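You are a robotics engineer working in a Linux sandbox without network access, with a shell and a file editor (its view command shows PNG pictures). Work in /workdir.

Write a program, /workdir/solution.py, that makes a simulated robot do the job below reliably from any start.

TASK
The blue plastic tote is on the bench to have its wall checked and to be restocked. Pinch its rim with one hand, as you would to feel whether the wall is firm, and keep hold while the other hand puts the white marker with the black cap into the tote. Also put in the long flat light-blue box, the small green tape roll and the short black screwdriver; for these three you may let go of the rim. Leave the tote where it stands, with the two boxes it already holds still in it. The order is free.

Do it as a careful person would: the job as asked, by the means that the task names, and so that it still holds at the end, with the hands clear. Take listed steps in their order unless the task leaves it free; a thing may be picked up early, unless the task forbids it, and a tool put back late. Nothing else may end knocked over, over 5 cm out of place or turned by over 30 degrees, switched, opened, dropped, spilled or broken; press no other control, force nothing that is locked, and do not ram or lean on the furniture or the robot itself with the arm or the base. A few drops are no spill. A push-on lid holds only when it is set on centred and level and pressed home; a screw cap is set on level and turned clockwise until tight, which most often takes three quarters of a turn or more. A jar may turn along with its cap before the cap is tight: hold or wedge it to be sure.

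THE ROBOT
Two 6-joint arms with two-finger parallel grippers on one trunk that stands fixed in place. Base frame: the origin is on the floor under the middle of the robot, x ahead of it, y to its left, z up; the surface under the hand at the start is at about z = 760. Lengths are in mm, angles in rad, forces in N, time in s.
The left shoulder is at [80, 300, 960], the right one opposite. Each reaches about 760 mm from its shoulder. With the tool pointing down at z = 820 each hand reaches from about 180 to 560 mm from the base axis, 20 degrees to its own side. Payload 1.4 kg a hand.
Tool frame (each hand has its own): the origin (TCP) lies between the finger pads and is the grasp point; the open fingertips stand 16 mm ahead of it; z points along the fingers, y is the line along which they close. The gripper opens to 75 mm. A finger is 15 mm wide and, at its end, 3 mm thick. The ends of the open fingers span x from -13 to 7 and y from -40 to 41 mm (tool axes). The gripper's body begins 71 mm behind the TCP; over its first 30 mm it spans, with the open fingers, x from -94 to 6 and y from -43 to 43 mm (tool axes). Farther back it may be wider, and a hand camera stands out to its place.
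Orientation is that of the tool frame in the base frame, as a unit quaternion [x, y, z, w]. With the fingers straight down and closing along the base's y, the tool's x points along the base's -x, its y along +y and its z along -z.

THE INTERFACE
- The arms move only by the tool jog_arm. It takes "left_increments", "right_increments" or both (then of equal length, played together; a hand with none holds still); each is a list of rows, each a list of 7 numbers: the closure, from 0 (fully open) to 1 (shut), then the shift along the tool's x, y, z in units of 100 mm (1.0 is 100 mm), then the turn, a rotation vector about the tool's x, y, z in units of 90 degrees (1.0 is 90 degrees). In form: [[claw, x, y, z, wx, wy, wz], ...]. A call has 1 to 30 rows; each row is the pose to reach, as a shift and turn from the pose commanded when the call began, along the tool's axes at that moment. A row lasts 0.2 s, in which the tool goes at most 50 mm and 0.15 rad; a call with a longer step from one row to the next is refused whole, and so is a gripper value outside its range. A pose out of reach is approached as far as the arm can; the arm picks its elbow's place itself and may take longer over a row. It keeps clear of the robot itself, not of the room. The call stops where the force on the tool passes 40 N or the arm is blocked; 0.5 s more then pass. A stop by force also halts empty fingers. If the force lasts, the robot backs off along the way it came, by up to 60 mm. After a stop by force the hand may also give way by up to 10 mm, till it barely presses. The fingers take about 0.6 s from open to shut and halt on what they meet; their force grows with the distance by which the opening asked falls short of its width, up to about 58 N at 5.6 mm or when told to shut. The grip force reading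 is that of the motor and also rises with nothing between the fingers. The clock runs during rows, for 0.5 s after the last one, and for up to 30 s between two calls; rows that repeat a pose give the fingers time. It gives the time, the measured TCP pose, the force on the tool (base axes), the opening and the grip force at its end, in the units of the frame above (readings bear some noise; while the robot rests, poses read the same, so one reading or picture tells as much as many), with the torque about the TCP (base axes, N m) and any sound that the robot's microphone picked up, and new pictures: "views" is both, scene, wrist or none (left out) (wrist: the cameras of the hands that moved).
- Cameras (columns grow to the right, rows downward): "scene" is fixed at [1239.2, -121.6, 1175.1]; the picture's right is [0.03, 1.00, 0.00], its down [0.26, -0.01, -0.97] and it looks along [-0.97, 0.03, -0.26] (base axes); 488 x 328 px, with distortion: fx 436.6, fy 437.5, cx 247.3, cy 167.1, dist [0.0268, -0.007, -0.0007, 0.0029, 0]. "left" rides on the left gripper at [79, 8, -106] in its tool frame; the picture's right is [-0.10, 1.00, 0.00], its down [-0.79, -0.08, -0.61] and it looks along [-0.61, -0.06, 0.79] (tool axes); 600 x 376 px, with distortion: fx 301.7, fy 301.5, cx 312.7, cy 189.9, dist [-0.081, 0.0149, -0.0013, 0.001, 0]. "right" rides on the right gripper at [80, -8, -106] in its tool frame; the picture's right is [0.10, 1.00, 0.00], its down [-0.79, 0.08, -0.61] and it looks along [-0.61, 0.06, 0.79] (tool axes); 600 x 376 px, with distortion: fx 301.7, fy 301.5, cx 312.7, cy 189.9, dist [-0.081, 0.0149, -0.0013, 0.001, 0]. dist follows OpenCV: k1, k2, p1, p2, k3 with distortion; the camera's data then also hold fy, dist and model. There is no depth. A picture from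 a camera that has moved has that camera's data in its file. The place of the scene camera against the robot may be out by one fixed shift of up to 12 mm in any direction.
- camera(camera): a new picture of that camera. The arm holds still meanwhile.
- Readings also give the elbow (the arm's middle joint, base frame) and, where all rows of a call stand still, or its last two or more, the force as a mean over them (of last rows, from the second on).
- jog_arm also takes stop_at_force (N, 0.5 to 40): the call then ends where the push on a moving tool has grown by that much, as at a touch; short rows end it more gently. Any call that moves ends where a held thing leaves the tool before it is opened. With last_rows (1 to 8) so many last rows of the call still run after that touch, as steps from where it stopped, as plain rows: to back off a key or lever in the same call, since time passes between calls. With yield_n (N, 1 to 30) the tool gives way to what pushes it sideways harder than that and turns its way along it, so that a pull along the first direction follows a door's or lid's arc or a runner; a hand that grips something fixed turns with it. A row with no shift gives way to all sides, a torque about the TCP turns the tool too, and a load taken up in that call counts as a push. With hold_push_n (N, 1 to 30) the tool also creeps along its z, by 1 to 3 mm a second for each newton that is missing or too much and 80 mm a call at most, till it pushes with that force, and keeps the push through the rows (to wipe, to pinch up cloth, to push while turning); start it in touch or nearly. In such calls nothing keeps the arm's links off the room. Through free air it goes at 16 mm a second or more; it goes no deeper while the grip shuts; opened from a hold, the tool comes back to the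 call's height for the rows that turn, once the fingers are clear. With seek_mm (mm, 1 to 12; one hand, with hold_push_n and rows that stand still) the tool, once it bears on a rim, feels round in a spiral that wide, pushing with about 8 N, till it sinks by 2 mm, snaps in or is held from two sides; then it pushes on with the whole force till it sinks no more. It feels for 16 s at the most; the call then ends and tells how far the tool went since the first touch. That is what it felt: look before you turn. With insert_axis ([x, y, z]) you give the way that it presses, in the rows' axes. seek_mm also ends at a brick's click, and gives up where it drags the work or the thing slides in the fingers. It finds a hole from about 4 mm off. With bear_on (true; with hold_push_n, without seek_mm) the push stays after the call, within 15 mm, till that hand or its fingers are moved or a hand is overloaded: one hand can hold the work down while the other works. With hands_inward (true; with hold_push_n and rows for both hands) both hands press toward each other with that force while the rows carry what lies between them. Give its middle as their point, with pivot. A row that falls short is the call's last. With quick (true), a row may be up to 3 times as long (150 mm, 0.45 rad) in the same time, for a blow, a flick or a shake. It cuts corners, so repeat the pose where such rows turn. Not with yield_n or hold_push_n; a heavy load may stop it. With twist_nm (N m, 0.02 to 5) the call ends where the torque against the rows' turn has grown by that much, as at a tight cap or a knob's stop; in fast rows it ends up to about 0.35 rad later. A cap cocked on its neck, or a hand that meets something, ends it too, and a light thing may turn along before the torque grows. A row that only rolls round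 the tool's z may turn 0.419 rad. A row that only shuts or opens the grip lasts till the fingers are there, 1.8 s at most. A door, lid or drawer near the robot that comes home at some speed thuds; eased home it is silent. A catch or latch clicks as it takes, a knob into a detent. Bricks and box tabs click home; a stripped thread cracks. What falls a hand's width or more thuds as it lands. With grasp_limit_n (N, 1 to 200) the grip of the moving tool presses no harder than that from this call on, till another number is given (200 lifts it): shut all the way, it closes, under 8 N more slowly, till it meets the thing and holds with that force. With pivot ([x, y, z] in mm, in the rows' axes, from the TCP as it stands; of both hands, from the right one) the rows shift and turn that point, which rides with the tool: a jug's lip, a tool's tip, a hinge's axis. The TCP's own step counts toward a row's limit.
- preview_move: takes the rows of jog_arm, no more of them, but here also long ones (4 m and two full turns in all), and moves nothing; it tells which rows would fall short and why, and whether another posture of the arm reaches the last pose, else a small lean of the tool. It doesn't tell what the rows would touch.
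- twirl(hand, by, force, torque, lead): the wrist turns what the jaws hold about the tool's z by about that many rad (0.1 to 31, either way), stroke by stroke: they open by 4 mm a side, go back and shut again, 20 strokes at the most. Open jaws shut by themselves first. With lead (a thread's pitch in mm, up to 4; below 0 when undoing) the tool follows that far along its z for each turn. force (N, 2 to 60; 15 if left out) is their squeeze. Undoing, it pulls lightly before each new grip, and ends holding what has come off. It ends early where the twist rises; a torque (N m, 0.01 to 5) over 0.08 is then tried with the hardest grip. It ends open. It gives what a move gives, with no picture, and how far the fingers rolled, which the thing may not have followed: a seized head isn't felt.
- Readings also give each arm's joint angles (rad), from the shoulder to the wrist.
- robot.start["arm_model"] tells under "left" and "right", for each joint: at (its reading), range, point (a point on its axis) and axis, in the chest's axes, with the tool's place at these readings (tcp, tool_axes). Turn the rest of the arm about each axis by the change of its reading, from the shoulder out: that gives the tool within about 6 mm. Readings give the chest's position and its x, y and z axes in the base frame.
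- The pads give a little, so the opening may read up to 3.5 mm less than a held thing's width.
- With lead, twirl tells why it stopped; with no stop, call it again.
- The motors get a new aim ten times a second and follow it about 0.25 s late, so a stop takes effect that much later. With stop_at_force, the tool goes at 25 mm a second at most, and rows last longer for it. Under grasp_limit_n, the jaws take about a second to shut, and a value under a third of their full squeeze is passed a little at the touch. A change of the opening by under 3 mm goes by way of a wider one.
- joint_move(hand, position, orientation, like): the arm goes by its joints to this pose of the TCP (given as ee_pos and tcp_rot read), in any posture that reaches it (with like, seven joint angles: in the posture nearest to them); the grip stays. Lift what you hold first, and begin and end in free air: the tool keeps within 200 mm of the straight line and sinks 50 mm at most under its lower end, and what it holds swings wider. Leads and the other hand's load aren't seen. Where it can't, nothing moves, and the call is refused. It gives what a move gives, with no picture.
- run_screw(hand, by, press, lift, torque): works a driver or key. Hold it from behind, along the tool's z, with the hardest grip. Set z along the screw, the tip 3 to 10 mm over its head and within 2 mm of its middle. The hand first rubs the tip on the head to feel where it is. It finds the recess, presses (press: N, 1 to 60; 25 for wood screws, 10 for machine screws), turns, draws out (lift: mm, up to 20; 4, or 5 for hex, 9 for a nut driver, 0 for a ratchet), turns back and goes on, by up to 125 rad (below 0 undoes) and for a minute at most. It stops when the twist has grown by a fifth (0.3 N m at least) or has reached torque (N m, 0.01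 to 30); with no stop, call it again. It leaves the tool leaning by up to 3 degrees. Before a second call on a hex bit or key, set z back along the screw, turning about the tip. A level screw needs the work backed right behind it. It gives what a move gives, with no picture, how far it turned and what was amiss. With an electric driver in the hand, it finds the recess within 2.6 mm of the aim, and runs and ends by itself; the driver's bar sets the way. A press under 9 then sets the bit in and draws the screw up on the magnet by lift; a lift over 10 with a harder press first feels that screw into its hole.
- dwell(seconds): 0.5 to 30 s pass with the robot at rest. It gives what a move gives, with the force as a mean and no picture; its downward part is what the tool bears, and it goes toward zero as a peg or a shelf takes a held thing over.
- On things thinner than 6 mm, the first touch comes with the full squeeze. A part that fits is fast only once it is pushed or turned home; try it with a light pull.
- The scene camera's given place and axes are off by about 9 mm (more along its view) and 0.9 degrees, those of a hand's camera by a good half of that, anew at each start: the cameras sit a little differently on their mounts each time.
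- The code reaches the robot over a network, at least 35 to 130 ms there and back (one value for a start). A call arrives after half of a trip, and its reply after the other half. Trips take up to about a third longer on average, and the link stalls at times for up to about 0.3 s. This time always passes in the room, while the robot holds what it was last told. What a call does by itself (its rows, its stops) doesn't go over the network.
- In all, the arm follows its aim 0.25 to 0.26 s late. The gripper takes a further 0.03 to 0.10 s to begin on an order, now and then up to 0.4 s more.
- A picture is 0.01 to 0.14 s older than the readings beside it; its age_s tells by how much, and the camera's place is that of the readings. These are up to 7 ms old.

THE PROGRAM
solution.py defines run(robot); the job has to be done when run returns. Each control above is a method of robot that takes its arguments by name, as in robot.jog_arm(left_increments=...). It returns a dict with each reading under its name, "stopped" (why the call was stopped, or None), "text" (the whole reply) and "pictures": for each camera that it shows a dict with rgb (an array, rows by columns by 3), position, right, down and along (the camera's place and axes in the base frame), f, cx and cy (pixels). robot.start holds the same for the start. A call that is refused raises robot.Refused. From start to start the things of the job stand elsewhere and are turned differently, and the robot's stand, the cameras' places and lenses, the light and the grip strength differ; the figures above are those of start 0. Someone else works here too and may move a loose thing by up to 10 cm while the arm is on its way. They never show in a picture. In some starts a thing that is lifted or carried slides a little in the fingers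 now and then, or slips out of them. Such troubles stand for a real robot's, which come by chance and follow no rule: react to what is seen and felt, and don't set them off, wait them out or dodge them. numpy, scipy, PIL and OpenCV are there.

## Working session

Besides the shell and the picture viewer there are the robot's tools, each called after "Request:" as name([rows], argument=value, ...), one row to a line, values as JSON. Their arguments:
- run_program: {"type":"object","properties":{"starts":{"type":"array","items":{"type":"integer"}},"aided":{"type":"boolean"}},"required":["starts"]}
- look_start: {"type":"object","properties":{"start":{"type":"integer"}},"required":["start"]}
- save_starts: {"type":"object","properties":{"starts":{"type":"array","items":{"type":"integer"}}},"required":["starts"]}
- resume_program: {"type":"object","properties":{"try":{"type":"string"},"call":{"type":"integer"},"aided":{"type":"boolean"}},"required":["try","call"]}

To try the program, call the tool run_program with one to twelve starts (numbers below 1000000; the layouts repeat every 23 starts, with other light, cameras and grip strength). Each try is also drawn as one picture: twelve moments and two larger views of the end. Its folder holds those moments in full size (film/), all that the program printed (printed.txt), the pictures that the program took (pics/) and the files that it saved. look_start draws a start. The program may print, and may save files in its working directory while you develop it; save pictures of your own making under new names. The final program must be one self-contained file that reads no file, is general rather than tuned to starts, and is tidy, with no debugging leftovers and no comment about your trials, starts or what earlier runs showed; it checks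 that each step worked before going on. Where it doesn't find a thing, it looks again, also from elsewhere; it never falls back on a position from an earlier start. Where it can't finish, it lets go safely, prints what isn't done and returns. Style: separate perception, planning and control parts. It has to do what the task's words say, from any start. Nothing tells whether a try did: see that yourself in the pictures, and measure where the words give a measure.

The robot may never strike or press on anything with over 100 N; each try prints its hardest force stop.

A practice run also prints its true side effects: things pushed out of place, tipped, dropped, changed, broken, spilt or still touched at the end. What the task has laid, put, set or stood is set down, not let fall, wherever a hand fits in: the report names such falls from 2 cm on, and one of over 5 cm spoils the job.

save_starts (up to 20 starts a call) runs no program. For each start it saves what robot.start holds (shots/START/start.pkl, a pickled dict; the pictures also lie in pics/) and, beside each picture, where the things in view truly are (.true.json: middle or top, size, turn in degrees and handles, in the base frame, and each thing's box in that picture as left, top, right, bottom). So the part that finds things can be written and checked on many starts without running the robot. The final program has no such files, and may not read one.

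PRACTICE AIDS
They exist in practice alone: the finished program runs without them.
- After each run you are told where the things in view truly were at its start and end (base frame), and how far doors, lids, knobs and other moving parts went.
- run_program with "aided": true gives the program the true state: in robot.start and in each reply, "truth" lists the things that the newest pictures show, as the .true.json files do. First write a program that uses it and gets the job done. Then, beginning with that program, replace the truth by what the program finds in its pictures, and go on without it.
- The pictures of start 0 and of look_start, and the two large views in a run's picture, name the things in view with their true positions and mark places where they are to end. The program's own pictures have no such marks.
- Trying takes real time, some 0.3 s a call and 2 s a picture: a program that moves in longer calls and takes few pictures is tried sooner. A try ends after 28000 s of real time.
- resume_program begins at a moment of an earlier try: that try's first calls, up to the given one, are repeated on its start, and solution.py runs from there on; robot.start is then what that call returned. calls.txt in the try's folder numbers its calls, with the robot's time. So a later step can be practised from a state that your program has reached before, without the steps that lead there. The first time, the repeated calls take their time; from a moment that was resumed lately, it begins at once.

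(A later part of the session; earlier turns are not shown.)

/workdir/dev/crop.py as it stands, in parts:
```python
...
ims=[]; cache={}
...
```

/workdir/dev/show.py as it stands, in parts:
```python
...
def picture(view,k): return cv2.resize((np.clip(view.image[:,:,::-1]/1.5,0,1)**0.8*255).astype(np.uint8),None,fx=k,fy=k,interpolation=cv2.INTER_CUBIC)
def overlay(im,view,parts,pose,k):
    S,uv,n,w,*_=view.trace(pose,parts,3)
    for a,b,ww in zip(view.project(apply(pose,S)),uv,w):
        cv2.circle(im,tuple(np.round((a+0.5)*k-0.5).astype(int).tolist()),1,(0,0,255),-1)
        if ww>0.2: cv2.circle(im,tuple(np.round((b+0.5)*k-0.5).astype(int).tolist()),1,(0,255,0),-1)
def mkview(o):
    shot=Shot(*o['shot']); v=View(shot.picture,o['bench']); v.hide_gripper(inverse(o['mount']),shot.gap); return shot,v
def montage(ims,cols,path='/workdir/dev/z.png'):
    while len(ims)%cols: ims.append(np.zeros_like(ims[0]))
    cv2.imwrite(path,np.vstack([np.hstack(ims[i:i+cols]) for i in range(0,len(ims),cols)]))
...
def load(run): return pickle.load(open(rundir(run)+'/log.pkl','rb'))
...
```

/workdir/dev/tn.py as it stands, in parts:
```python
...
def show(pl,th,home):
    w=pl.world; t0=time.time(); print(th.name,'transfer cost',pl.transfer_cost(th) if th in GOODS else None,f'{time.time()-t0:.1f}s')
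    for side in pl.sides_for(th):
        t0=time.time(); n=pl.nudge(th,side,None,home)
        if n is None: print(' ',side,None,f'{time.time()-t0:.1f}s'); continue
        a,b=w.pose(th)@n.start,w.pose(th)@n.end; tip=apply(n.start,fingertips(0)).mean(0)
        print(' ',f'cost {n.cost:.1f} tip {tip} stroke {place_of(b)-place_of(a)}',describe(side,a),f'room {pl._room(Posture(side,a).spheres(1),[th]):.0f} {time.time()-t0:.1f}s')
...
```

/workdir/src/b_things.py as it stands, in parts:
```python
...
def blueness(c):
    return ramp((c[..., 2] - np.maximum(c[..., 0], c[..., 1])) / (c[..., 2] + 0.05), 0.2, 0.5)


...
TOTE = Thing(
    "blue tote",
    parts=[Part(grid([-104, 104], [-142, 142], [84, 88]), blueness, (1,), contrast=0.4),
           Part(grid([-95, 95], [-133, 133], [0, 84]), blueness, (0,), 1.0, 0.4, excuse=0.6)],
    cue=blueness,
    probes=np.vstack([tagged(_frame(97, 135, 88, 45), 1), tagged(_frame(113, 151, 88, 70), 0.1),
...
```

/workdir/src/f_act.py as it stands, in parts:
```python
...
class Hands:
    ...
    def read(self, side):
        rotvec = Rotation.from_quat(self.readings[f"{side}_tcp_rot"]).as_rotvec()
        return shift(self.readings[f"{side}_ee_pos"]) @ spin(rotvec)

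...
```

```bash
cd /workdir && grep -v '^  #' runs/028_start325/trace.txt | grep -v 'hand err' | cut -c1-200 | sed -n 1,400p | awk 'NR>30' | head -190; ls runs/028_start325 runs | tail -30
```

```text
   DISCOVER screwdriver | q0.34 s0.59 w0.50 v1.00 l0.67 at [ 688. -232.  760.] 165 err [232. 212.] -80 | q0.30 s0.67 w0.67 v0.79 l0.30 at [ 460. -453.  766.] 52 err [ 4. -9.] -13
   DISCOVER screwdriver | q0.33 s0.67 w0.38 v1.00 l0.63 at [ 443. -449.  762.] 66 err [-13.  -5.] 1 | q0.17 s0.33 w0.38 v0.87 l0.67 at [ 692. -209.  759.] -166 err [236. 235.] -51
   DISCOVER screwdriver | q0.34 s0.58 w0.50 v1.00 l0.69 at [ 440. -446.  762.] 63 err [-16.  -2.] -2 | q0.10 s0.45 w0.36 v0.76 l0.16 at [616. 210. 759.] 140 err [160. 654.] 75
   ADOPT screwdriver q0.34 level 760 at [ 688. -232.  760.] 165 err [232. 212.] -80
      n/a screwdri at [ 688. -232.  760.] 165 err [232. 212.] -80 s0.53 w0.40 v0.81 l0.56 obs32
      SEE screwdri at [ 686. -231.  760.] 168 err [230. 213.] -77 s0.70 w0.80 v0.69 l0.30 obs34
      SEE screwdri at [ 692. -237.  760.] 166 err [236. 207.] -79 s0.58 w0.50 v1.00 l0.67 obs38
      n/a screwdri at [ 692. -237.  760.] 166 err [236. 207.] -79 s0.33 w0.31 v1.00 l0.12 obs40
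      n/a screwdri at [ 692. -237.  760.] 166 err [236. 207.] -79 s0.35 w0.33 v0.86 l0.16 obs42
      n/a screwdri at [ 692. -237.  760.] 166 err [236. 207.] -79 s0.47 w0.44 v1.00 l0.16 obs43
      n/a screwdri at [ 692. -237.  760.] 166 err [236. 207.] -79 s0.29 w0.25 v1.00 l0.10 obs45
      n/a screwdri at [ 692. -237.  760.] 166 err [236. 207.] -79 s0.29 w0.33 v1.00 l0.16 obs46
== push marker right cost -52.9 tip [86. -0.  9.] stroke [105.8  14.3   0. ] tilt 0 slack 46 goal [ 258.  -221.6  785. ]
      SEE marker at [ 343. -207.  760.] -172 err [-9. -0.] -0 s0.95 w0.92 v0.82 l0.69 obs48
      SEE marker at [ 344. -209.  760.] -173 err [-8. -2.] -1 s0.88 w0.80 v0.88 l0.59 obs49
      SEE marker at [ 344. -209.  760.] -172 err [-8. -2.] -0 s0.85 w0.67 v0.84 l0.41 obs50
SABOTAGE marker [ 343.1 -208.7  760. ] [443.0, -195.0, 769.0] -172.0
== push light-blue box left cost -65.0 tip [-13.1  31.   10. ] stroke [ 59.8 -54.1   0. ] tilt 10 slack 49 goal [310.6 264.4 785.8]
      SEE light-bl at [358. 257. 760.] 47 err [1. 7.] 0 s0.99 w0.91 v0.86 l0.67 obs51
      SEE light-bl at [356. 260. 760.] 48 err [-1. 10.] 1 s0.99 w1.00 v0.44 l0.60 obs52
      SEE light-bl at [357. 258. 760.] 48 err [0. 8.] 1 s0.99 w1.00 v0.37 l0.62 obs53
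SABOTAGE light-blue box [343.5 250.4 760. ] [411.0, 189.0, 770.0] 41.0
== push screwdriver right cost -8.4 tip [19.  19.1 11. ] stroke [-30.6 107.1   0. ] tilt 30 slack 21 goal [ 662.5 -253.9  784.9]
      no  screwdri at [ 693. -236.  760.] 166 err [237. 208.] -79 s0.33 w0.18 v0.83 l0.22 obs54
!! the screwdriver isn't seen where it was
SABOTAGE failed the screwdriver isn't seen where it was
== pinch_rim 
      no  blue tot at [411. -20. 760.] 7 err [-8. -1.] 0 s0.88 w0.16 v0.33 l0.92 obs55
!! the blue tote isn't seen where it was
== put_back 
   DISCOVER blue tote | q0.76 s0.96 w0.94 v0.85 l0.67 at [413. -22. 763.] 8 err [-6. -3.] 1 | q0.18 s0.48 w0.25 v0.76 l0.63 at [ 424. -104.  764.] 8 err [  5. -85.] 1
   ADOPT blue tote q0.76 level 760 at [413. -22. 763.] 8 err [-6. -3.] 1
      SEE blue tot at [404. -12. 760.] 6 err [-15.   7.] -1 s0.99 w1.00 v0.22 l0.65 obs56
      SEE blue tot at [405. -13. 760.] 6 err [-14.   6.] -1 s0.99 w1.00 v0.20 l0.52 obs57
      SEE blue tot at [410. -19. 760.] 7 err [-9.  0.] 0 s0.96 w0.92 v0.86 l0.67 obs58
      SEE blue tot at [411. -19. 760.] 8 err [-8. -0.] 1 s0.92 w0.80 v0.59 l0.52 obs59
== pinch_rim 
      SEE blue tot at [412. -19. 760.] 8 err [-7. -0.] 1 s0.90 w0.19 v0.32 l0.91 obs60
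      SEE blue tot at [413. -19. 760.] 8 err [-6.  0.] 1 s0.99 w1.00 v0.24 l0.92 obs61
      SEE blue tot at [413. -19. 760.] 8 err [-6.  0.] 1 s0.99 w1.00 v0.23 l0.92 obs62
== plan 
== pick_up marker right cost 4.7 spot [ -0. -22.] -90 tilt 20 slack 63 goal [417.  -49.2 850.3]
      no  marker at [ 343. -209.  760.] -172 err [-100.  -14.] -0 s0.13 w0.18 v1.00 l0.28 obs63
!! the marker isn't seen where it was
== put_back 
   DISCOVER marker | q0.85 s0.95 w0.93 v1.00 l0.85 at [ 440. -194.  760.] -173 err [-3.  1.] -1 | q0.19 s0.42 w0.33 v0.86 l0.63 at [ 681. -231.  754.] 24 err [238. -36.] 16
   ADOPT marker q0.85 level 760 at [ 440. -194.  760.] -173 err [-3.  1.] -1
      SEE marker at [ 435. -201.  760.] -173 err [-8. -6.] -1 s0.91 w0.86 v0.46 l0.12 obs64
      SEE marker at [ 434. -201.  760.] -173 err [-9. -6.] -1 s0.95 w0.93 v1.00 l0.79 obs65
      SEE marker at [ 435. -197.  760.] -173 err [-8. -2.] -1 s0.95 w0.93 v1.00 l0.85 obs66
      SEE marker at [ 435. -197.  760.] -173 err [-8. -2.] -1 s0.88 w0.77 v1.00 l0.75 obs67
== plan 
== pick_up marker right cost 5.1 spot [ -0. -22.] -90 tilt 20 slack 63 goal [416.6 -48.5 850.3]
      SEE marker at [ 435. -197.  760.] -172 err [-8. -2.] -0 s0.84 w0.67 v0.91 l0.46 obs68
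      SEE marker at [ 437. -197.  760.] -172 err [-6. -2.] 0 s0.97 w0.94 v0.70 l0.19 obs69
      SEE marker at [ 437. -197.  760.] -172 err [-6. -2.] 0 s0.87 w0.80 v0.85 l0.12 obs70
    in hand marker [ 1.1 -0.4  2.1] [ 0.1  0.2 -0.9]
== set_down marker right cost 5.1 spot [ -0. -22.] -90 tilt 20 slack 64 goal [415.6 -47.7 850.3]
    in hand marker [ 0.9 -0.1  0.7] [ 0.  -0.2 -0.3]
      SEE blue tot at [413. -16. 760.] 7 err [-6.  3.] 0 s1.00 w1.00 v0.43 l0.90 obs71
== release 
      SEE marker at [414. -36. 826.] -84 err [-6.  2.] -1 s0.91 w0.84 v1.00 l0.49 obs72
== plan 
== pick_up light-blue box left cost 2.5 spot [48.  0.] -90 tilt 25 slack 47 goal [458.9  -2.4 845.5]
      no  light-bl at [343. 250. 760.] 48 err [-68.  61.] 7 s0.36 w0.04 v0.65 l0.11 obs73
!! the light-blue box isn't seen where it was
== put_back 
   DISCOVER light-blue box | q0.85 s0.99 w1.00 v0.89 l0.73 at [405. 188. 758.] 42 err [-6. -1.] 1 | q0.17 s0.73 w0.14 v0.89 l0.37 at [454. 239. 749.] -138 err [43. 50.] 1
   ADOPT light-blue box q0.85 level 760 at [405. 188. 758.] 42 err [-6. -1.] 1
      n/a light-bl at [405. 188. 760.] 42 err [-6. -1.] 1 s0.99 w1.00 v0.29 l0.30 obs74
      SEE light-bl at [396. 194. 760.] 41 err [-15.   5.] 0 s0.99 w1.00 v0.88 l0.64 obs75
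      SEE light-bl at [399. 190. 760.] 42 err [-12.   1.] 1 s0.99 w1.00 v0.88 l0.73 obs76
      SEE light-bl at [398. 190. 760.] 42 err [-13.   1.] 1 s0.99 w1.00 v0.90 l0.66 obs77
== plan 
== pick_up light-blue box left cost 2.9 spot [-48.   0.] -90 tilt 5 slack 41 goal [364.  -18.3 847. ]
      SEE light-bl at [398. 192. 760.] 42 err [-13.   3.] 1 s0.85 w0.85 v0.70 l0.76 obs78
      SEE light-bl at [398. 192. 760.] 42 err [-13.   3.] 1 s0.87 w0.76 v0.71 l0.64 obs79
      SEE light-bl at [398. 192. 760.] 42 err [-13.   3.] 1 s0.93 w0.87 v0.65 l0.30 obs80
!! it has slipped out of the fingers
== put_back 
   DISCOVER light-blue box | q0.39 s0.72 w0.61 v0.76 l0.54 at [363.   3. 834.] 98 err [ -65. -181.] 60 | q0.30 s0.69 w0.62 v0.74 l0.37 at [458. -23. 815.] -84 err [  30. -207.] 58
   DISCOVER light-blue box on its edge | q0.40 s0.94 w0.70 v0.75 l0.29 at [423. 187. 755.] 40 err [-5.  3.] 2 | q0.21 s0.48 w0.49 v0.83 l0.39 at [456. -41. 816.] 96 err [  28. -225.] 58
   DISCOVER light-blue box | q0.29 s0.66 w0.60 v0.72 l0.38 at [413. 190. 766.] 35 err [-15.   6.] -3 | q0.27 s0.75 w0.71 v0.74 l0.22 at [455. -24. 815.] 99 err [  27. -208.] 61
   DISCOVER light-blue box on its edge | q0.35 s0.78 w0.67 v0.70 l0.39 at [691. 532. 771.] 85 err [263. 348.] 47 | q0.26 s0.97 w0.83 v0.63 l0.14 at [415. 183. 753.] 38 err [-13.  -1.] -0
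   DISCOVER light-blue box | q0.49 s0.84 w0.80 v0.74 l0.49 at [373. -37. 827.] -84 err [ -55. -221.] 58 | q0.18 s0.58 w0.56 v0.65 l0.28 at [445.  35. 822.] -84 err [  17. -149.] 58
   DISCOVER light-blue box on its edge | q0.33 s0.74 w0.50 v0.65 l0.59 at [435. -58. 826.] 96 err [   7. -242.] 58 | q0.29 s0.84 w0.40 v0.55 l0.62 at [329. -79. 842.] 97 err [ -99. -263.] 59
   DISCOVER light-blue box | q0.26 s0.77 w0.56 v0.71 l0.27 at [347. -30. 828.] -83 err [ -81. -214.] 59 | q0.25 s0.85 w0.60 v0.47 l0.40 at [ 360. -157.  830.] -174 err [ -68. -341.] -32
   DISCOVER light-blue box on its edge | q0.22 s0.71 w0.57 v0.42 l0.59 at [ 439. -117.  825.] 96 err [  11. -301.] 58 | q0.19 s0.67 w0.68 v0.53 l0.26 at [646. 309. 767.] 59 err [218. 125.] 21
   ADOPT light-blue box q0.49 level 826 at [373. -37. 827.] -84 err [ -55. -221.] 58
      SEE light-bl at [365.  -1. 826.] -83 err [ -63. -185.] 59 s0.73 w0.63 v0.82 l0.50 obs83
      SEE light-bl at [360.  21. 826.] -85 err [ -68. -163.] 57 s0.83 w0.73 v1.00 l0.19 obs84
      SEE light-bl at [373.  23. 826.] -83 err [ -55. -161.] 59 s0.68 w0.57 v0.68 l0.60 obs85
      n/a light-bl at [373.  23. 826.] -83 err [ -55. -161.] 59 s0.75 w0.71 v0.12 l0.30 obs86
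      n/a light-bl at [373.  23. 826.] -83 err [ -55. -161.] 59 s0.65 w0.71 v0.08 l0.30 obs88
      SEE light-bl at [372.  18. 826.] -83 err [ -56. -166.] 59 s0.71 w0.38 v0.38 l0.30 obs89
      SEE light-bl at [357.  -5. 826.] -82 err [ -71. -189.] 60 s0.80 w0.53 v0.66 l0.34 obs90
      SEE light-bl at [376. -26. 826.] -84 err [ -52. -210.] 58 s0.70 w0.55 v0.90 l0.50 obs93
      SEE light-bl at [374. -26. 826.] -85 err [ -54. -210.] 57 s0.70 w0.53 v0.87 l0.57 obs94
      SEE light-bl at [373. -24. 826.] -84 err [ -55. -208.] 58 s0.59 w0.53 v0.84 l0.26 obs95
      SEE light-bl at [373. -25. 826.] -84 err [ -55. -209.] 58 s0.78 w0.71 v0.56 l0.30 obs99
      SEE light-bl at [375. -24. 826.] -84 err [ -53. -208.] 58 s0.72 w0.56 v0.90 l0.19 obs100
== plan 
== pick_up light-blue box right cost 9.4 spot [48.  0.] -90 tilt 35 slack 50 goal [460.2  -0.  852.5]
      SEE light-bl at [353. -20. 826.] -83 err [ -75. -204.] 59 s0.83 w0.65 v0.55 l0.13 obs101
!! the light-blue box lies 22 mm and 1 degrees from where it was thought to be
== put_back 
== plan 
!! there is no way to take it up and bring it into the tote
== put_back 
   DISCOVER light-blue box | q0.41 s0.84 w0.80 v0.73 l0.37 at [375. -35. 826.] -84 err [ -53. -219.] 58 | q0.26 s0.71 w0.29 v0.80 l0.45 at [ 342. -104.  827.] -82 err [ -86. -288.] 60
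   DISCOVER light-blue box on its edge | q0.31 s0.85 w0.43 v0.56 l0.64 at [329. -68. 842.] 97 err [ -99. -252.] 59 | q0.31 s0.80 w0.59 v0.54 l0.55 at [434. -18. 835.] 95 err [   6. -202.] 57
   DISCOVER light-blue box | q0.25 s0.79 w0.80 v0.51 l0.30 at [ 527. -327.  762.] -10 err [  99. -511.] -48 | q0.23 s0.81 w0.50 v0.49 l0.44 at [ 359. -159.  830.] 6 err [ -69. -343.] -32
   DISCOVER light-blue box on its edge | q0.20 s0.69 w0.53 v0.42 l0.56 at [ 441. -118.  823.] 96 err [  13. -302.] 58 | q0.18 s0.76 w0.50 v0.52 l0.25 at [434. -10. 835.] 95 err [   6. -194.] 57
   DISCOVER light-blue box | q0.34 s0.86 w0.40 v0.85 l0.38 at [425. 198. 770.] 39 err [-3. 14.] 1 | q0.25 s0.69 w0.48 v0.94 l0.28 at [328.  17. 832.] 98 err [-100. -167.] 60
   DISCOVER light-blue box on its edge | q0.31 s0.83 w0.33 v0.74 l0.51 at [414. 174. 755.] 39 err [-14. -10.] 1 | q0.21 s0.44 w0.38 v0.68 l0.81 at [362.  23. 823.] 98 err [ -66. -161.] 60
   DISCOVER light-blue box | q0.40 s0.95 w0.80 v0.71 l0.28 at [410. 201. 775.] 38 err [-18.  17.] 0 | q0.22 s0.67 w0.59 v0.74 l0.21 at [448.  15. 823.] -85 err [  20. -169.] 57
   DISCOVER light-blue box on its edge | q0.32 s0.79 w0.65 v0.70 l0.33 at [696. 533. 769.] 84 err [268. 349.] 46 | q0.31 s0.99 w1.00 v0.64 l0.15 at [415. 185. 753.] 38 err [-13.   1.] 0
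   ADOPT light-blue box q0.41 level 826 at [375. -35. 826.] -84 err [ -53. -219.] 58
      n/a light-bl at [375. -35. 826.] -84 err [ -53. -219.] 58 s0.68 w0.75 v0.06 l0.30 obs103
      SEE light-bl at [374. -38. 826.] -83 err [ -54. -222.] 59 s0.79 w0.75 v0.89 l0.40 obs104
      SEE light-bl at [376. -32. 826.] -84 err [ -52. -216.] 58 s0.69 w0.55 v0.89 l0.57 obs105
      SEE light-bl at [351. -28. 826.] -83 err [ -77. -212.] 59 s0.74 w0.59 v0.68 l0.40 obs106
      SEE light-bl at [358. -32. 826.] -82 err [ -70. -216.] 60 s0.85 w0.69 v0.58 l0.22 obs110
      SEE light-bl at [362. -28. 826.] -82 err [ -66. -212.] 60 s0.61 w0.55 v0.86 l0.19 obs111
      SEE light-bl at [380.  -5. 826.] -83 err [ -48. -189.] 59 s0.81 w0.67 v0.76 l0.27 obs114
      SEE light-bl at [365.  21. 826.] -85 err [ -63. -163.] 57 s0.84 w0.75 v1.00 l0.24 obs115
      SEE light-bl at [376.  13. 826.] -84 err [ -52. -171.] 58 s0.74 w0.50 v0.79 l0.53 obs116
      n/a light-bl at [376.  13. 826.] -84 err [ -52. -171.] 58 s0.67 w0.71 v0.11 l0.30 obs119
      SEE light-bl at [374.  19. 826.] -84 err [ -54. -165.] 58 s0.56 w0.32 v0.43 l0.30 obs120
      SEE light-bl at [385. -18. 826.] -83 err [ -43. -202.] 59 s0.82 w0.50 v0.84 l0.38 obs121
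== plan 
== pick_up light-blue box right cost 8.1 spot [48.  0.] -90 tilt 30 slack 48 goal [463.6 -22.7 852.7]
      SEE light-bl at [385. -12. 826.] -84 err [ -43. -196.] 58 s0.65 w0.49 v0.59 l0.13 obs122
      SEE light-bl at [355. -18. 826.] -83 err [ -73. -202.] 59 s0.73 w0.50 v0.43 l0.18 obs123
!! the light-blue box lies 30 mm and 0 degrees from where it was thought to be
== put_back 
== plan 
!! there is no way to take it up and bring it into the tote
== put_back 
   DISCOVER light-blue box | q0.39 s0.78 w0.72 v0.72 l0.42 at [374. -35. 826.] -83 err [ -54. -219.] 59 | q0.28 s0.70 w0.36 v0.79 l0.47 at [ 343. -106.  825.] 98 err [ -85. -290.] 60
   DISCOVER light-blue box on its edge | q0.31 s0.85 w0.43 v0.56 l0.63 at [331. -68. 839.] 98 err [ -97. -252.] 60 | q0.31 s0.75 w0.54 v0.64 l0.48 at [436. -56. 826.] 97 err [   8. -240.] 59
   DISCOVER light-blue box | q0.30 s0.83 w0.60 v0.48 l0.58 at [ 360. -159.  829.] 6 err [ -68. -343.] -32 | q0.26 s0.76 w0.54 v0.69 l0.30 at [349. -29. 826.] -83 err [ -79. -213.] 59
   DISCOVER light-blue box on its edge | q0.24 s0.67 w0.55 v0.65 l0.36 at [345. -57. 836.] 97 err [ -83. -241.] 59 | q0.22 s0.71 w0.53 v0.42 l0.66 at [ 442. -118.  824.] 97 err [  14. -302.] 59
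   DISCOVER light-blue box | q0.31 s0.81 w0.57 v0.61 l0.45 at [355.   7. 809.] -82 err [ -73. -177.] 60 | q0.26 s0.87 w0.27 v0.85 l0.32 at [422. 182. 765.] 39 err [-6. -2.] 1
   DISCOVER light-blue box on its edge | q0.55 s0.94 w0.73 v0.76 l0.51 at [425. 189. 757.] 40 err [-3.  5.] 2 | q0.23 s0.74 w0.33 v0.58 l0.55 at [376. 140. 755.] 39 err [-52. -44.] 1
   ADOPT light-blue box on its edge q0.55 level 760 at [425. 189. 757.] 40 err [-3.  5.] 2
      n/a light-bl at [425. 189. 760.] 40 err [-3.  5.] 2 s0.94 w1.00 v0.18 l0.56 obs128
      n/a light-bl at [425. 189. 760.] 40 err [-3.  5.] 2 s0.92 w1.00 v0.15 l0.61 obs133
      SEE light-bl at [420. 190. 760.] 38 err [-8.  6.] 0 s0.96 w0.75 v0.51 l0.26 obs134
      SEE light-bl at [414. 192. 760.] 39 err [-14.   8.] 1 s0.96 w0.73 v0.77 l0.14 obs135
      SEE light-bl at [416. 189. 760.] 39 err [-12.   5.] 1 s0.94 w0.92 v0.78 l0.52 obs136
      SEE light-bl at [415. 190. 760.] 39 err [-13.   6.] 1 s0.93 w0.91 v0.76 l0.49 obs137
      n/a light-bl at [415. 190. 760.] 39 err [-13.   6.] 1 s0.97 w1.00 v0.22 l0.88 obs138
== plan 
== pick_up tape roll left cost 0.5 spot [48. 66.] 0 tilt 10 slack 43 goal [448.2  55.6 845. ]
      SEE tape rol at [442. 512. 760.] -2 err [-20.  11.] 42 s0.99 w1.00 v1.00 l1.00 obs139
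      SEE tape rol at [442. 512. 760.] -3 err [-20.  11.] 41 s0.99 w0.98 v1.00 l1.00 obs140
      SEE tape rol at [442. 510. 760.] -3 err [-20.   9.] 41 s0.99 w0.97 v0.91 l1.00 obs141
    in hand tape roll [-3.2  0.   0.5] [-0.1 -1.8  0. ]
== set_down tape roll left cost 0.5 spot [48. 66.] 0 tilt 10 slack 43 goal [448.5  55.1 845. ]
    in hand tape roll [-0.1  0.   0.1] [-0.  0. -0.]
      no  blue tot at [414. -16. 760.] 7 err [-6.  3.] 1 s0.84 w0.12 v0.25 l0.92 obs142
!! the tote isn't seen under it
== put_back 
== release 
   DISCOVER tape roll | q0.92 s0.97 w0.94 v1.00 l0.97 at [446. 513. 763.] 0 err [-17.  11.] 45
   ADOPT tape roll q0.92 level 760 at [446. 513. 763.] 0 err [-17.  11.] 45
      SEE tape rol at [448. 512. 760.] -2 err [-15.  10.] 43 s0.98 w1.00 v0.44 l1.00 obs143
      SEE tape rol at [446. 512. 760.] -2 err [-17.  10.] 43 s0.92 w0.86 v0.92 l1.00 obs144
      SEE tape rol at [446. 512. 760.] -1 err [-17.  10.] 44 s0.97 w0.94 v1.00 l0.98 obs146
== plan 
== pick_up tape roll left cost 1.7 spot [ 48. -66.] -30 tilt 30 slack 37 goal [461.7 -71.7 845.4]
      SEE tape rol at [445. 513. 760.] -0 err [-18.  11.] 45 s0.99 w1.00 v1.00 l0.99 obs148
      SEE tape rol at [444. 511. 760.] -1 err [-19.   9.] 44 s0.99 w1.00 v1.00 l0.88 obs149
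      SEE tape rol at [443. 511. 760.] -2 err [-20.   9.] 43 s0.99 w1.00 v0.93 l0.74 obs150
    in hand tape roll [-2.8  0.1  0.1] [ 0.4  0.2 -0. ]
== set_down tape roll left cost 1.7 spot [ 48. -66.] -30 tilt 30 slack 37 goal [461.8 -71.8 845.4]
    in hand tape roll [-0.3  0.   0.1] [0. 0. 0.]
      SEE blue tot at [414. -17. 760.] 7 err [-6.  2.] 1 s0.99 w1.00 v0.19 l0.92 obs151
== release 
      SEE tape rol at [473. -78. 826.] -25 err [-3.  3.] 56 s0.95 w0.88 v1.00 l0.89 obs152
== push screwdriver right cost 2.3 tip [ 19.  -19.1  11. ] stroke [-54.2 -56.1   0. ] tilt 41 slack 40 goal [ 669.1 -213.   783.6]
      no  screwdri at [ 693. -236.  760.] 166 err [237. 208.] -79 s0.23 w0.32 v1.00 l0.10 obs153
!! the screwdriver isn't seen where it was
== put_back 
   DISCOVER screwdriver | q0.37 s0.60 w0.54 v1.00 l0.71 at [ 441. -449.  762.] 63 err [-15.  -5.] -2 | q0.16 s0.33 w0.40 v0.77 l0.59 at [ 693. -208.  759.] -165 err [237. 236.] -50
   DISCOVER screwdriver | q0.39 s0.69 w0.50 v0.72 l0.81 at [ 448. -433.  760.] 63 err [-8. 11.] -2 | q0.12 s0.66 w0.33 v0.42 l0.33 at [ 546. -433.  759.] 71 err [90. 11.] 6
   DISCOVER screwdriver | q0.31 s0.90 w1.00 v0.50 l0.30 at [ 456. -441.  763.] 71 err [-0.  3.] 6 | q0.15 s0.52 w0.38 v0.59 l0.40 at [489. 268. 762.] 39 err [ 33. 712.] -26
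   DISCOVER screwdriver | q0.33 s0.83 w0.70 v0.79 l0.24 at [ 458. -441.  766.] 65 err [2. 3.] -0 | q0.27 s0.67 w0.50 v0.85 l0.32 at [ 607. -660.  767.] 159 err [ 151. -216.] -86
   ADOPT screwdriver q0.39 level 760 at [ 448. -433.  760.] 63 err [-8. 11.] -2
024_start309
024_start310
024_start311
025_start312
025_start313
025_start314
025_start315
025_start316
025_start317
026_start313
027_start318
027_start319
028_start320
028_start321
028_start322
028_start323
028_start324
028_start325
028_start326
028_start327

runs/028_start325:
calls.txt
film
film.png
log.pkl
pics
printed.txt
solution.py
trace.txt
```

```bash
cd /workdir && cat dev/tn.py dev/tpart.py dev/common.py dev/show.py; cat dev/ed.py
```

```text
exec(open('/workdir/dev/common.py').read())
def world(L):
    w=World()
    for th,P in L.items(): w.put(th,P,760.)
    return w
def show(pl,th,home):
    w=pl.world; t0=time.time(); print(th.name,'transfer cost',pl.transfer_cost(th) if th in GOODS else None,f'{time.time()-t0:.1f}s')
    for side in pl.sides_for(th):
        t0=time.time(); n=pl.nudge(th,side,None,home)
        if n is None: print(' ',side,None,f'{time.time()-t0:.1f}s'); continue
        a,b=w.pose(th)@n.start,w.pose(th)@n.end; tip=apply(n.start,fingertips(0)).mean(0)
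        print(' ',f'cost {n.cost:.1f} tip {tip} stroke {place_of(b)-place_of(a)}',describe(side,a),f'room {pl._room(Posture(side,a).spheres(1),[th]):.0f} {time.time()-t0:.1f}s')
if __name__=='__main__':
    L=layout(219); w=world(L); w.put(MARKER,lying(539,-205,760,13*DEG),760.); show(Planner(w),MARKER,w.first_places[MARKER])
    L=layout(222); w=world(L); w.forget(BOX); w.put(BOX_ON_EDGE,lying(518,228,760,104*DEG),760.); print(w.first_places[BOX]); show(Planner(w),BOX_ON_EDGE,w.first_places[BOX])
exec(open('/workdir/dev/show.py').read())
def restore(o):
    w=World(); st,cov,lev=o['before']; n=len(st); w.state[:n]=st; w.covariance[:n,:n]=cov; w.levels={BYNAME[k]:v for k,v in lev.items()}; return w
if __name__=='__main__':
  rows=[]
  for d in sorted(glob.glob('/workdir/runs/01[4589]*')):
    log=pickle.load(open(d+'/log.pkl','rb'))
    for i,o in enumerate(log['obs']):
        if not o['bystanders'] or o['wanted']==['blue tote'] or 'blue tote' not in o['fits']: continue
        f=Fit(*o['fits']['blue tote'])
        if f.in_view<0.05: continue
        w=restore(o); shot=Shot(*o['shot'])
        s=w._weigh(TOTE,shot,o['mount'],f)[2] if f.support>0 else -1
        rows.append((f.in_view,f.support,f.weakest,s,d[-12:],i))
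  for lo,hi in ((.05,.11),(.11,.2),(.2,.31),(.31,1)):
    R=[r for r in rows if lo<=r[0]<hi]; ok=[r for r in R if r[1]>=.7 and r[2]>=.6]
    print(lo,hi,len(R),len(ok),np.percentile([r[3] for r in ok],[50,90,99,100]),[r[3:] for r in ok if r[3]>25])
  print([r for r in rows if '019' in r[4]][:12])
import pickle,json,time,glob,sys,numpy as np
for f in sorted(glob.glob('/workdir/src/[a-y]_*.py')): exec(compile(open(f).read(),f,'exec'))
np.set_printoptions(suppress=True,precision=1,linewidth=220)
NAMES={TOTE:'blue tote',MARKER:'marker pen',BOX:'nozzle strip box',TAPE:'insulating tape',SCREWDRIVER:'stubby screwdriver'}
def layout(s):
    T={}
    for k in (s%23,s%23+23):
        for c in ('scene','left','right'):
            try: T.update({t['name']:t for t in json.load(open(f'/workdir/shots/{k}/pics/000_{c}.true.json'))['things']})
            except FileNotFoundError: pass
    return {th:lying(*T[n]['centre'][:2],760,T[n]['yaw']*DEG) for th,n in NAMES.items()}
def describe(side,tool):
    P=Posture(side,tool); a=tool[:3,2]
    return f"{side[0]} ({tool[0,3]:.0f},{tool[1,3]:.0f}) swiv {P.swivel/DEG:4.0f} tilt {np.arccos(-a[2])/DEG:2.0f} slack {P.slack:3.0f}"
exec(open('/workdir/dev/common.py').read())
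BYNAME={t.name:t for t in THINGS}
def picture(view,k): return cv2.resize((np.clip(view.image[:,:,::-1]/1.5,0,1)**0.8*255).astype(np.uint8),None,fx=k,fy=k,interpolation=cv2.INTER_CUBIC)
def overlay(im,view,parts,pose,k):
    S,uv,n,w,*_=view.trace(pose,parts,3)
    for a,b,ww in zip(view.project(apply(pose,S)),uv,w):
        cv2.circle(im,tuple(np.round((a+0.5)*k-0.5).astype(int).tolist()),1,(0,0,255),-1)
        if ww>0.2: cv2.circle(im,tuple(np.round((b+0.5)*k-0.5).astype(int).tolist()),1,(0,255,0),-1)
def mkview(o):
    shot=Shot(*o['shot']); v=View(shot.picture,o['bench']); v.hide_gripper(inverse(o['mount']),shot.gap); return shot,v
def montage(ims,cols,path='/workdir/dev/z.png'):
    while len(ims)%cols: ims.append(np.zeros_like(ims[0]))
    cv2.imwrite(path,np.vstack([np.hstack(ims[i:i+cols]) for i in range(0,len(ims),cols)]))
def rundir(run):
    a=str(run).split('.'); return glob.glob(f'/workdir/runs/{int(a[0]):03d}_'+('*' if len(a)<2 else 'start'+a[1]))[0]
def load(run): return pickle.load(open(rundir(run)+'/log.pkl','rb'))
if __name__=='__main__' and sys.argv[0].endswith('show.py'):
    ims=[]; n=len(sys.argv)-1; k=1.3 if n<=4 else 1 if n<=9 else 0.75; cache={}
    for a in sys.argv[1:]:
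        run,i=a.split(':'); log=cache.get(run) or cache.setdefault(run,load(run))
        if i[0]=='h':
            o=log['inhand'][int(i[1:])]; shot,v=mkview(o); im=picture(v,k)
            overlay(im,v,BYNAME[o['thing']].parts,inverse(o['mount'])@(o['guess'] if o['result'] is None else o['result']),k)
        else:
            o=log['obs'][int(i)]; shot,v=mkview(o); im=picture(v,k); cam=o['tool']@o['mount']
            for nme,P in o['poses'].items():
                if nme in o['seen'] or nme in o['wanted']: overlay(im,v,BYNAME[nme].parts,o['fits'][nme][0] if 'fits' in o and nme in o['fits'] else inverse(cam)@P,k)
        m=cv2.resize(v.usable,None,fx=k,fy=k,interpolation=cv2.INTER_NEAREST).astype(np.uint8)
        cv2.drawContours(im,cv2.findContours(m,cv2.RETR_LIST,cv2.CHAIN_APPROX_SIMPLE)[0],-1,(0,160,160),1)
        cv2.putText(im,a,(5,20),0,0.6,(0,255,255),2); ims.append(im)
    montage(ims,2 if n<=4 else 3 if n<=9 else 4)
B,C,D,E,F,Zd,A=['/workdir/src/'+n for n in ('b_things.py','c_see.py','d_world.py','e_plan.py','f_act.py','z_dev.py','a_base.py')]
def sub(f,a,b):
    s=open(f).read(); assert s.count(a)==1,(f,a,s.count(a)); open(f,'w').write(s.replace(a,b))
def between(f,a,b,new):
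    s=open(f).read(); i=s.index(a); j=s.index(b,i); open(f,'w').write(s[:i]+new+s[j:])
```

```bash
cd /workdir && grep -v '^  #' runs/028_start325/trace.txt | grep -v 'hand err' | cut -c1-200 | head -31; echo ...;  grep -v '^  #' runs/028_start325/trace.txt | grep -v 'hand err' | cut -c1-200 | awk 'NR>220' | grep -v 'n/a\|DISCOVER' | head -90; python dev/show.py 28.325:55 28.325:142 28.325:101 28.325:134
```

```text
== survey 
   DISCOVER blue tote | q0.79 s0.99 w1.00 v0.82 l0.64 at [438. -16. 770.] 7 err [19.  3.] 0
   ADOPT blue tote q0.79 level 760 at [438. -16. 770.] 7 err [19.  3.] 0
      SEE blue tot at [407. -42. 760.] 3 err [-12. -23.] -4 s0.92 w0.86 v0.59 l0.48 obs0
      SEE blue tot at [400. -45. 760.] 3 err [-19. -26.] -4 s0.93 w0.91 v0.85 l0.66 obs1
      SEE blue tot at [392. -42. 760.] 3 err [-27. -23.] -4 s0.99 w1.00 v0.21 l0.52 obs2
      SEE blue tot at [395. -38. 760.] 4 err [-24. -19.] -3 s0.99 w1.00 v0.20 l0.65 obs3
      SEE blue tot at [419. -19. 760.] 8 err [-0. -0.] 1 s0.98 w0.97 v0.59 l0.52 obs4
      SEE blue tot at [418. -21. 760.] 8 err [-1. -2.] 1 s0.99 w1.00 v0.82 l0.63 obs5
      SEE blue tot at [417. -20. 760.] 7 err [-2. -1.] 0 s0.86 w0.75 v0.26 l0.52 obs6
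      SEE blue tot at [418. -20. 760.] 8 err [-1. -1.] 1 s0.99 w1.00 v0.19 l0.52 obs7
   DISCOVER tape roll | q0.99 s0.99 w1.00 v0.88 l1.00 at [450. 511. 766.] 0 err [-12.  10.] 44
   ADOPT tape roll q0.99 level 760 at [450. 511. 766.] 0 err [-12.  10.] 44
      SEE tape rol at [450. 508. 760.] -1 err [-12.   7.] 43 s0.91 w0.80 v1.00 l0.98 obs8
      SEE tape rol at [446. 511. 760.] -2 err [-16.  10.] 42 s0.88 w0.71 v1.00 l0.98 obs10
      SEE tape rol at [446. 510. 760.] -2 err [-16.   9.] 42 s0.99 w1.00 v0.88 l1.00 obs11
   DISCOVER light-blue box | q0.75 s0.99 w1.00 v1.00 l0.58 at [346. 250. 755.] 49 err [-11.   0.] 2 | q0.18 s0.70 w0.18 v1.00 l0.36 at [389. 299. 750.] -132 err [32. 49.] 1
   ADOPT light-blue box q0.75 level 760 at [346. 250. 755.] 49 err [-11.   0.] 2
      SEE light-bl at [345. 251. 760.] 49 err [-12.   1.] 2 s0.99 w1.00 v1.00 l0.58 obs16
      SEE light-bl at [346. 249. 760.] 48 err [-11.  -1.] 1 s0.99 w1.00 v0.52 l0.76 obs17
      SEE light-bl at [343. 251. 760.] 48 err [-14.   1.] 1 s0.99 w1.00 v0.78 l0.58 obs18
      SEE light-bl at [344. 252. 760.] 48 err [-13.   2.] 1 s0.97 w1.00 v0.54 l0.76 obs21
   DISCOVER marker | q0.86 s0.97 w0.97 v0.81 l0.82 at [ 341. -217.  757.] -172 err [-11. -10.] 0 | q0.28 s0.64 w0.57 v0.55 l0.73 at [ 692. -245.  758.] -17 err [340. -38.] -25
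   ADOPT marker q0.86 level 760 at [ 341. -217.  757.] -172 err [-11. -10.] 0
      SEE marker at [ 350. -209.  760.] -169 err [-2. -2.] 3 s0.78 w0.80 v0.52 l0.11 obs25
      SEE marker at [ 350. -209.  760.] -172 err [-2. -2.] 0 s0.96 w0.93 v1.00 l0.72 obs28
      SEE marker at [ 347. -206.  760.] -172 err [-5.  1.] 0 s0.98 w1.00 v0.50 l0.13 obs29
      SEE marker at [ 343. -209.  760.] -172 err [-9. -2.] -0 s0.97 w0.97 v0.81 l0.82 obs30
   DISCOVER screwdriver | q0.39 s0.63 w0.54 v1.00 l0.71 at [ 442. -445.  763.] 63 err [-14.  -1.] -2 | q0.28 s0.70 w0.80 v0.64 l0.30 at [ 689. -237.  758.] 169 err [233. 207.] -76
   DISCOVER screwdriver | q0.25 s0.64 w0.71 v0.67 l0.30 at [ 670. -336.  753.] 121 err [214. 108.] 56 | q0.17 s0.50 w0.44 v0.72 l0.30 at [ 669. -212.  758.] 169 err [213. 232.] -76
   DISCOVER screwdriver | q0.34 s0.59 w0.50 v1.00 l0.67 at [ 688. -232.  760.] 165 err [232. 212.] -80 | q0.30 s0.67 w0.67 v0.79 l0.30 at [ 460. -453.  766.] 52 err [ 4. -9.] -13
...
      SEE screwdri at [ 446. -451.  760.] 69 err [-10.  -7.] 4 s0.89 w0.85 v1.00 l0.69 obs155
      SEE screwdri at [ 450. -449.  760.] 68 err [-6. -5.] 3 s0.76 w0.69 v0.85 l0.63 obs157
      SEE screwdri at [ 447. -449.  760.] 68 err [-9. -5.] 3 s0.81 w0.83 v1.00 l0.69 obs158
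      SEE screwdri at [ 447. -446.  760.] 68 err [-9. -2.] 3 s0.79 w0.70 v0.66 l0.69 obs161
      SEE screwdri at [ 448. -446.  760.] 68 err [-8. -2.] 3 s0.90 w1.00 v0.47 l0.30 obs164
      SEE screwdri at [ 449. -446.  760.] 68 err [-7. -2.] 3 s0.88 w0.82 v0.86 l0.51 obs169
== plan 
== pick_up screwdriver right cost 2.6 spot [-12.  66.] -150 tilt 20 slack 42 goal [411.1  60.2 845.4]
      SEE screwdri at [ 448. -446.  760.] 67 err [-8. -2.] 2 s0.89 w0.50 v0.88 l0.65 obs170
      SEE screwdri at [ 447. -446.  760.] 66 err [-9. -2.] 1 s0.84 w0.33 v0.68 l0.30 obs171
      SEE screwdri at [ 446. -447.  760.] 66 err [-10.  -3.] 1 s0.85 w0.65 v0.83 l0.21 obs172
    in hand screwdriver [ 3.  -0.8  3.1] [ 0.2 -1.5 -1.6]
== set_down screwdriver right cost 2.6 spot [-12.  66.] -150 tilt 20 slack 42 goal [410.8  59.9 845.4]
    in hand screwdriver [-0.3 -0.1  0. ] [0.  0.6 0. ]
      SEE blue tot at [414. -17. 760.] 7 err [-6.  2.] 1 s0.99 w1.00 v0.17 l0.93 obs173
== release 
      SEE screwdri at [397.  51. 826.] -145 err [-8.  2.] 0 s0.88 w0.83 v1.00 l0.65 obs174
== push light-blue box on its edge left cost -4.6 tip [ -0. -29.  20.] stroke [-49.5  60.3  46.8] tilt 0 slack 65 goal [434.3 166.7 796. ]
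      SEE light-bl at [417. 188. 760.] 39 err [-11.   4.] 1 s0.96 w0.86 v0.78 l0.75 obs175
      SEE light-bl at [416. 189. 760.] 39 err [-12.   5.] 1 s0.99 w1.00 v0.36 l0.83 obs176
      SEE light-bl at [416. 190. 760.] 39 err [-12.   6.] 1 s0.96 w0.93 v0.45 l0.72 obs177
== put_back 
   ADOPT light-blue box q0.82 level 760 at [398. 213. 755.] 42 err [-8.  3.] 3
      SEE light-bl at [392. 214. 760.] 41 err [-14.   4.] 2 s0.99 w1.00 v0.93 l0.64 obs179
      SEE light-bl at [394. 211. 760.] 41 err [-12.   1.] 2 s0.99 w1.00 v0.90 l0.66 obs180
      SEE light-bl at [393. 211. 760.] 41 err [-13.   1.] 2 s0.99 w1.00 v0.99 l0.67 obs181
== push light-blue box left cost -3.1 tip [ 50.7 -38.   10. ] stroke [-14.9  76.6   0. ] tilt 0 slack 60 goal [458.  216.4 786. ]
      SEE light-bl at [395. 215. 760.] 41 err [-11.   5.] 2 s0.99 w1.00 v0.49 l0.30 obs183
      SEE light-bl at [396. 215. 760.] 41 err [-10.   5.] 2 s0.99 w1.00 v0.45 l0.30 obs184
      SEE light-bl at [396. 215. 760.] 41 err [-10.   5.] 2 s0.99 w0.99 v0.44 l0.30 obs185
== put_back 
   ADOPT light-blue box q0.95 level 760 at [373. 244. 755.] 58 err [-15.   7.] 1
      SEE light-bl at [374. 243. 760.] 58 err [-14.   6.] 1 s0.99 w1.00 v0.90 l0.92 obs187
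      SEE light-bl at [374. 239. 760.] 58 err [-14.   2.] 1 s0.99 w1.00 v0.36 l0.62 obs188
      SEE light-bl at [374. 239. 760.] 58 err [-14.   2.] 1 s0.99 w1.00 v1.00 l0.81 obs189
== plan 
!! there is no way to take it up and bring it into the tote
== put_back 
   ADOPT light-blue box q0.84 level 760 at [373. 244. 755.] 59 err [-15.   7.] 2
      SEE light-bl at [374. 242. 760.] 58 err [-14.   5.] 1 s0.99 w1.00 v0.96 l0.71 obs192
      SEE light-bl at [374. 239. 760.] 58 err [-14.   2.] 1 s0.99 w1.00 v0.35 l0.78 obs193
      SEE light-bl at [374. 239. 760.] 58 err [-14.   2.] 1 s0.99 w1.00 v1.00 l0.62 obs194
== plan 
!! there is no way to take it up and bring it into the tote
== put_back 
   ADOPT light-blue box q0.90 level 760 at [372. 243. 756.] 58 err [-16.   6.] 1
      SEE light-bl at [373. 241. 760.] 58 err [-15.   4.] 1 s0.99 w1.00 v0.95 l0.82 obs197
      SEE light-bl at [374. 238. 760.] 58 err [-14.   1.] 1 s0.99 w1.00 v0.37 l0.63 obs198
      SEE light-bl at [373. 239. 760.] 58 err [-15.   2.] 1 s0.99 w1.00 v1.00 l0.63 obs199
== withdraw 
== put_back 
```

View /workdir/dev/z.png

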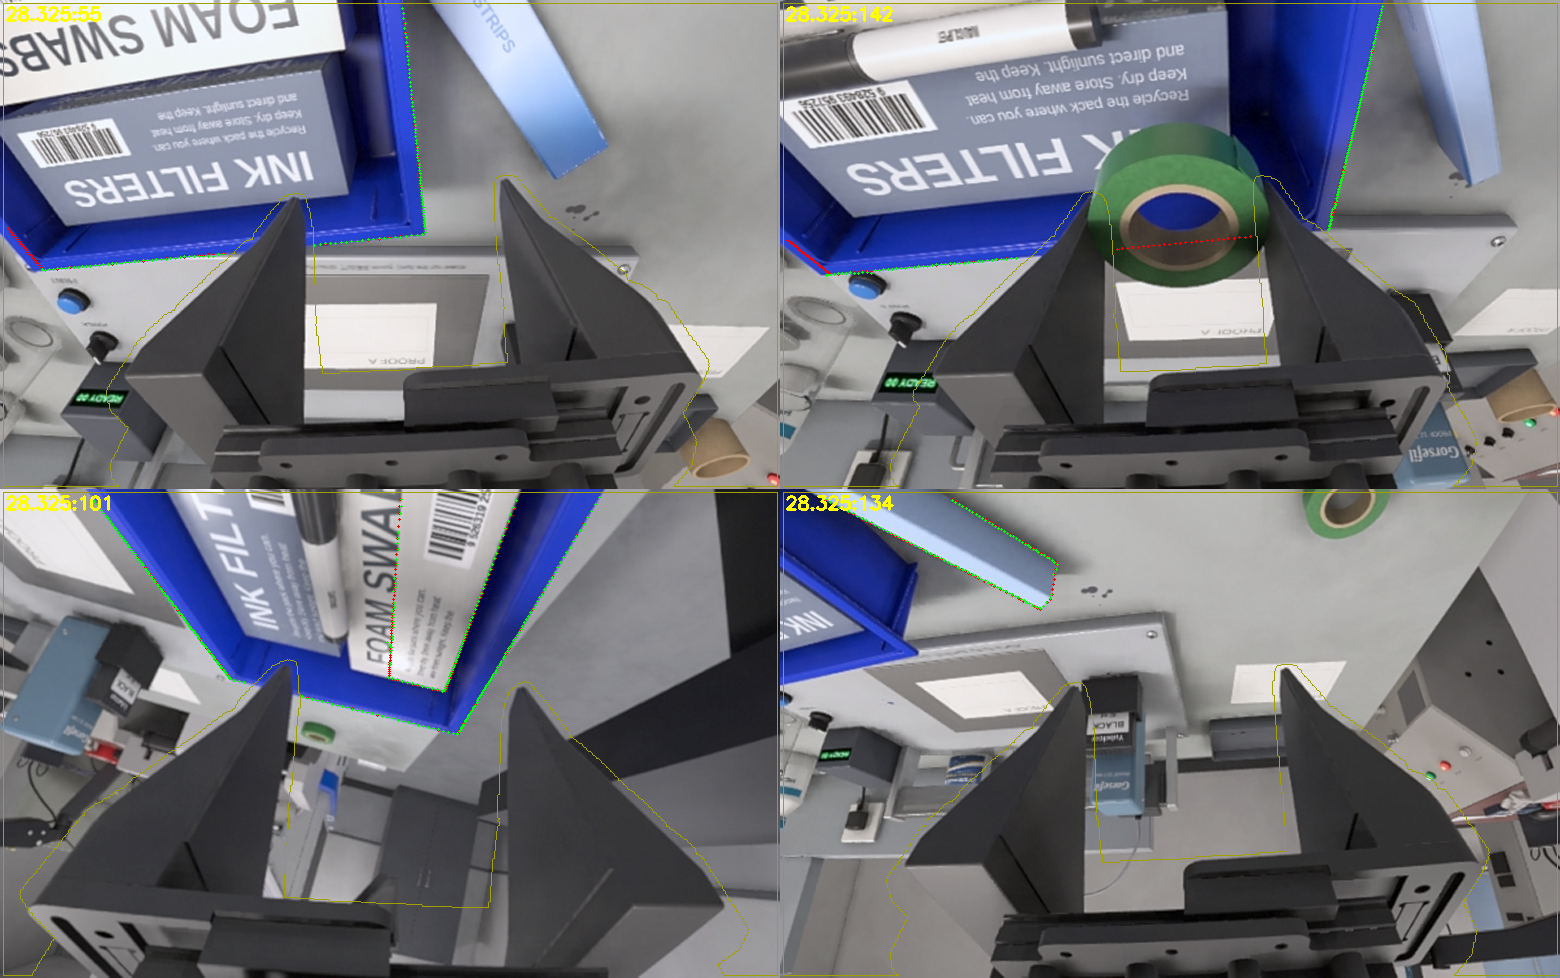

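```bash
cd /workdir && cat dev/crop.py; python - <<'E'
exec(open('/workdir/dev/show.py').read())
log=load('28.325'); ims=[]
for i in (55,142):
    o=log['obs'][i]; shot,v=mkview(o); k=6; im=picture(v,k)
    overlay(im,v,TOTE.parts,o['fits']['blue tote'][0],k); ims.append(im[140*k:240*k,:100*k])
    b=cv2.resize((blueness(v.image)*255).astype(np.uint8),None,fx=k,fy=k); ims.append(np.dstack([b]*3)[140*k:240*k,:100*k])
montage(ims,2)
E
```

```text
exec(open('/workdir/dev/show.py').read())
ims=[]; cache={}
for a in sys.argv[1:]:
    run,i=a.split(':'); log=cache.get(run) or cache.setdefault(run,load(run))
    o=log['obs'][int(i)]; shot,v=mkview(o); nme=o['wanted'][0]; th=BYNAME[nme]
    P=o['fits'][nme][0]; px=v.project(apply(P,th.points)); c=px.mean(0); half=max(np.ptp(px,axis=0).max()*0.9,25)
    k=380/(2*half); im=picture(v,k); overlay(im,v,th.parts,P,k)
    out=cv2.getRectSubPix(im,(380,380),tuple((c*k).tolist())); cv2.putText(out,a,(5,20),0,0.6,(0,255,255),2); ims.append(out)
montage(ims,4)
```

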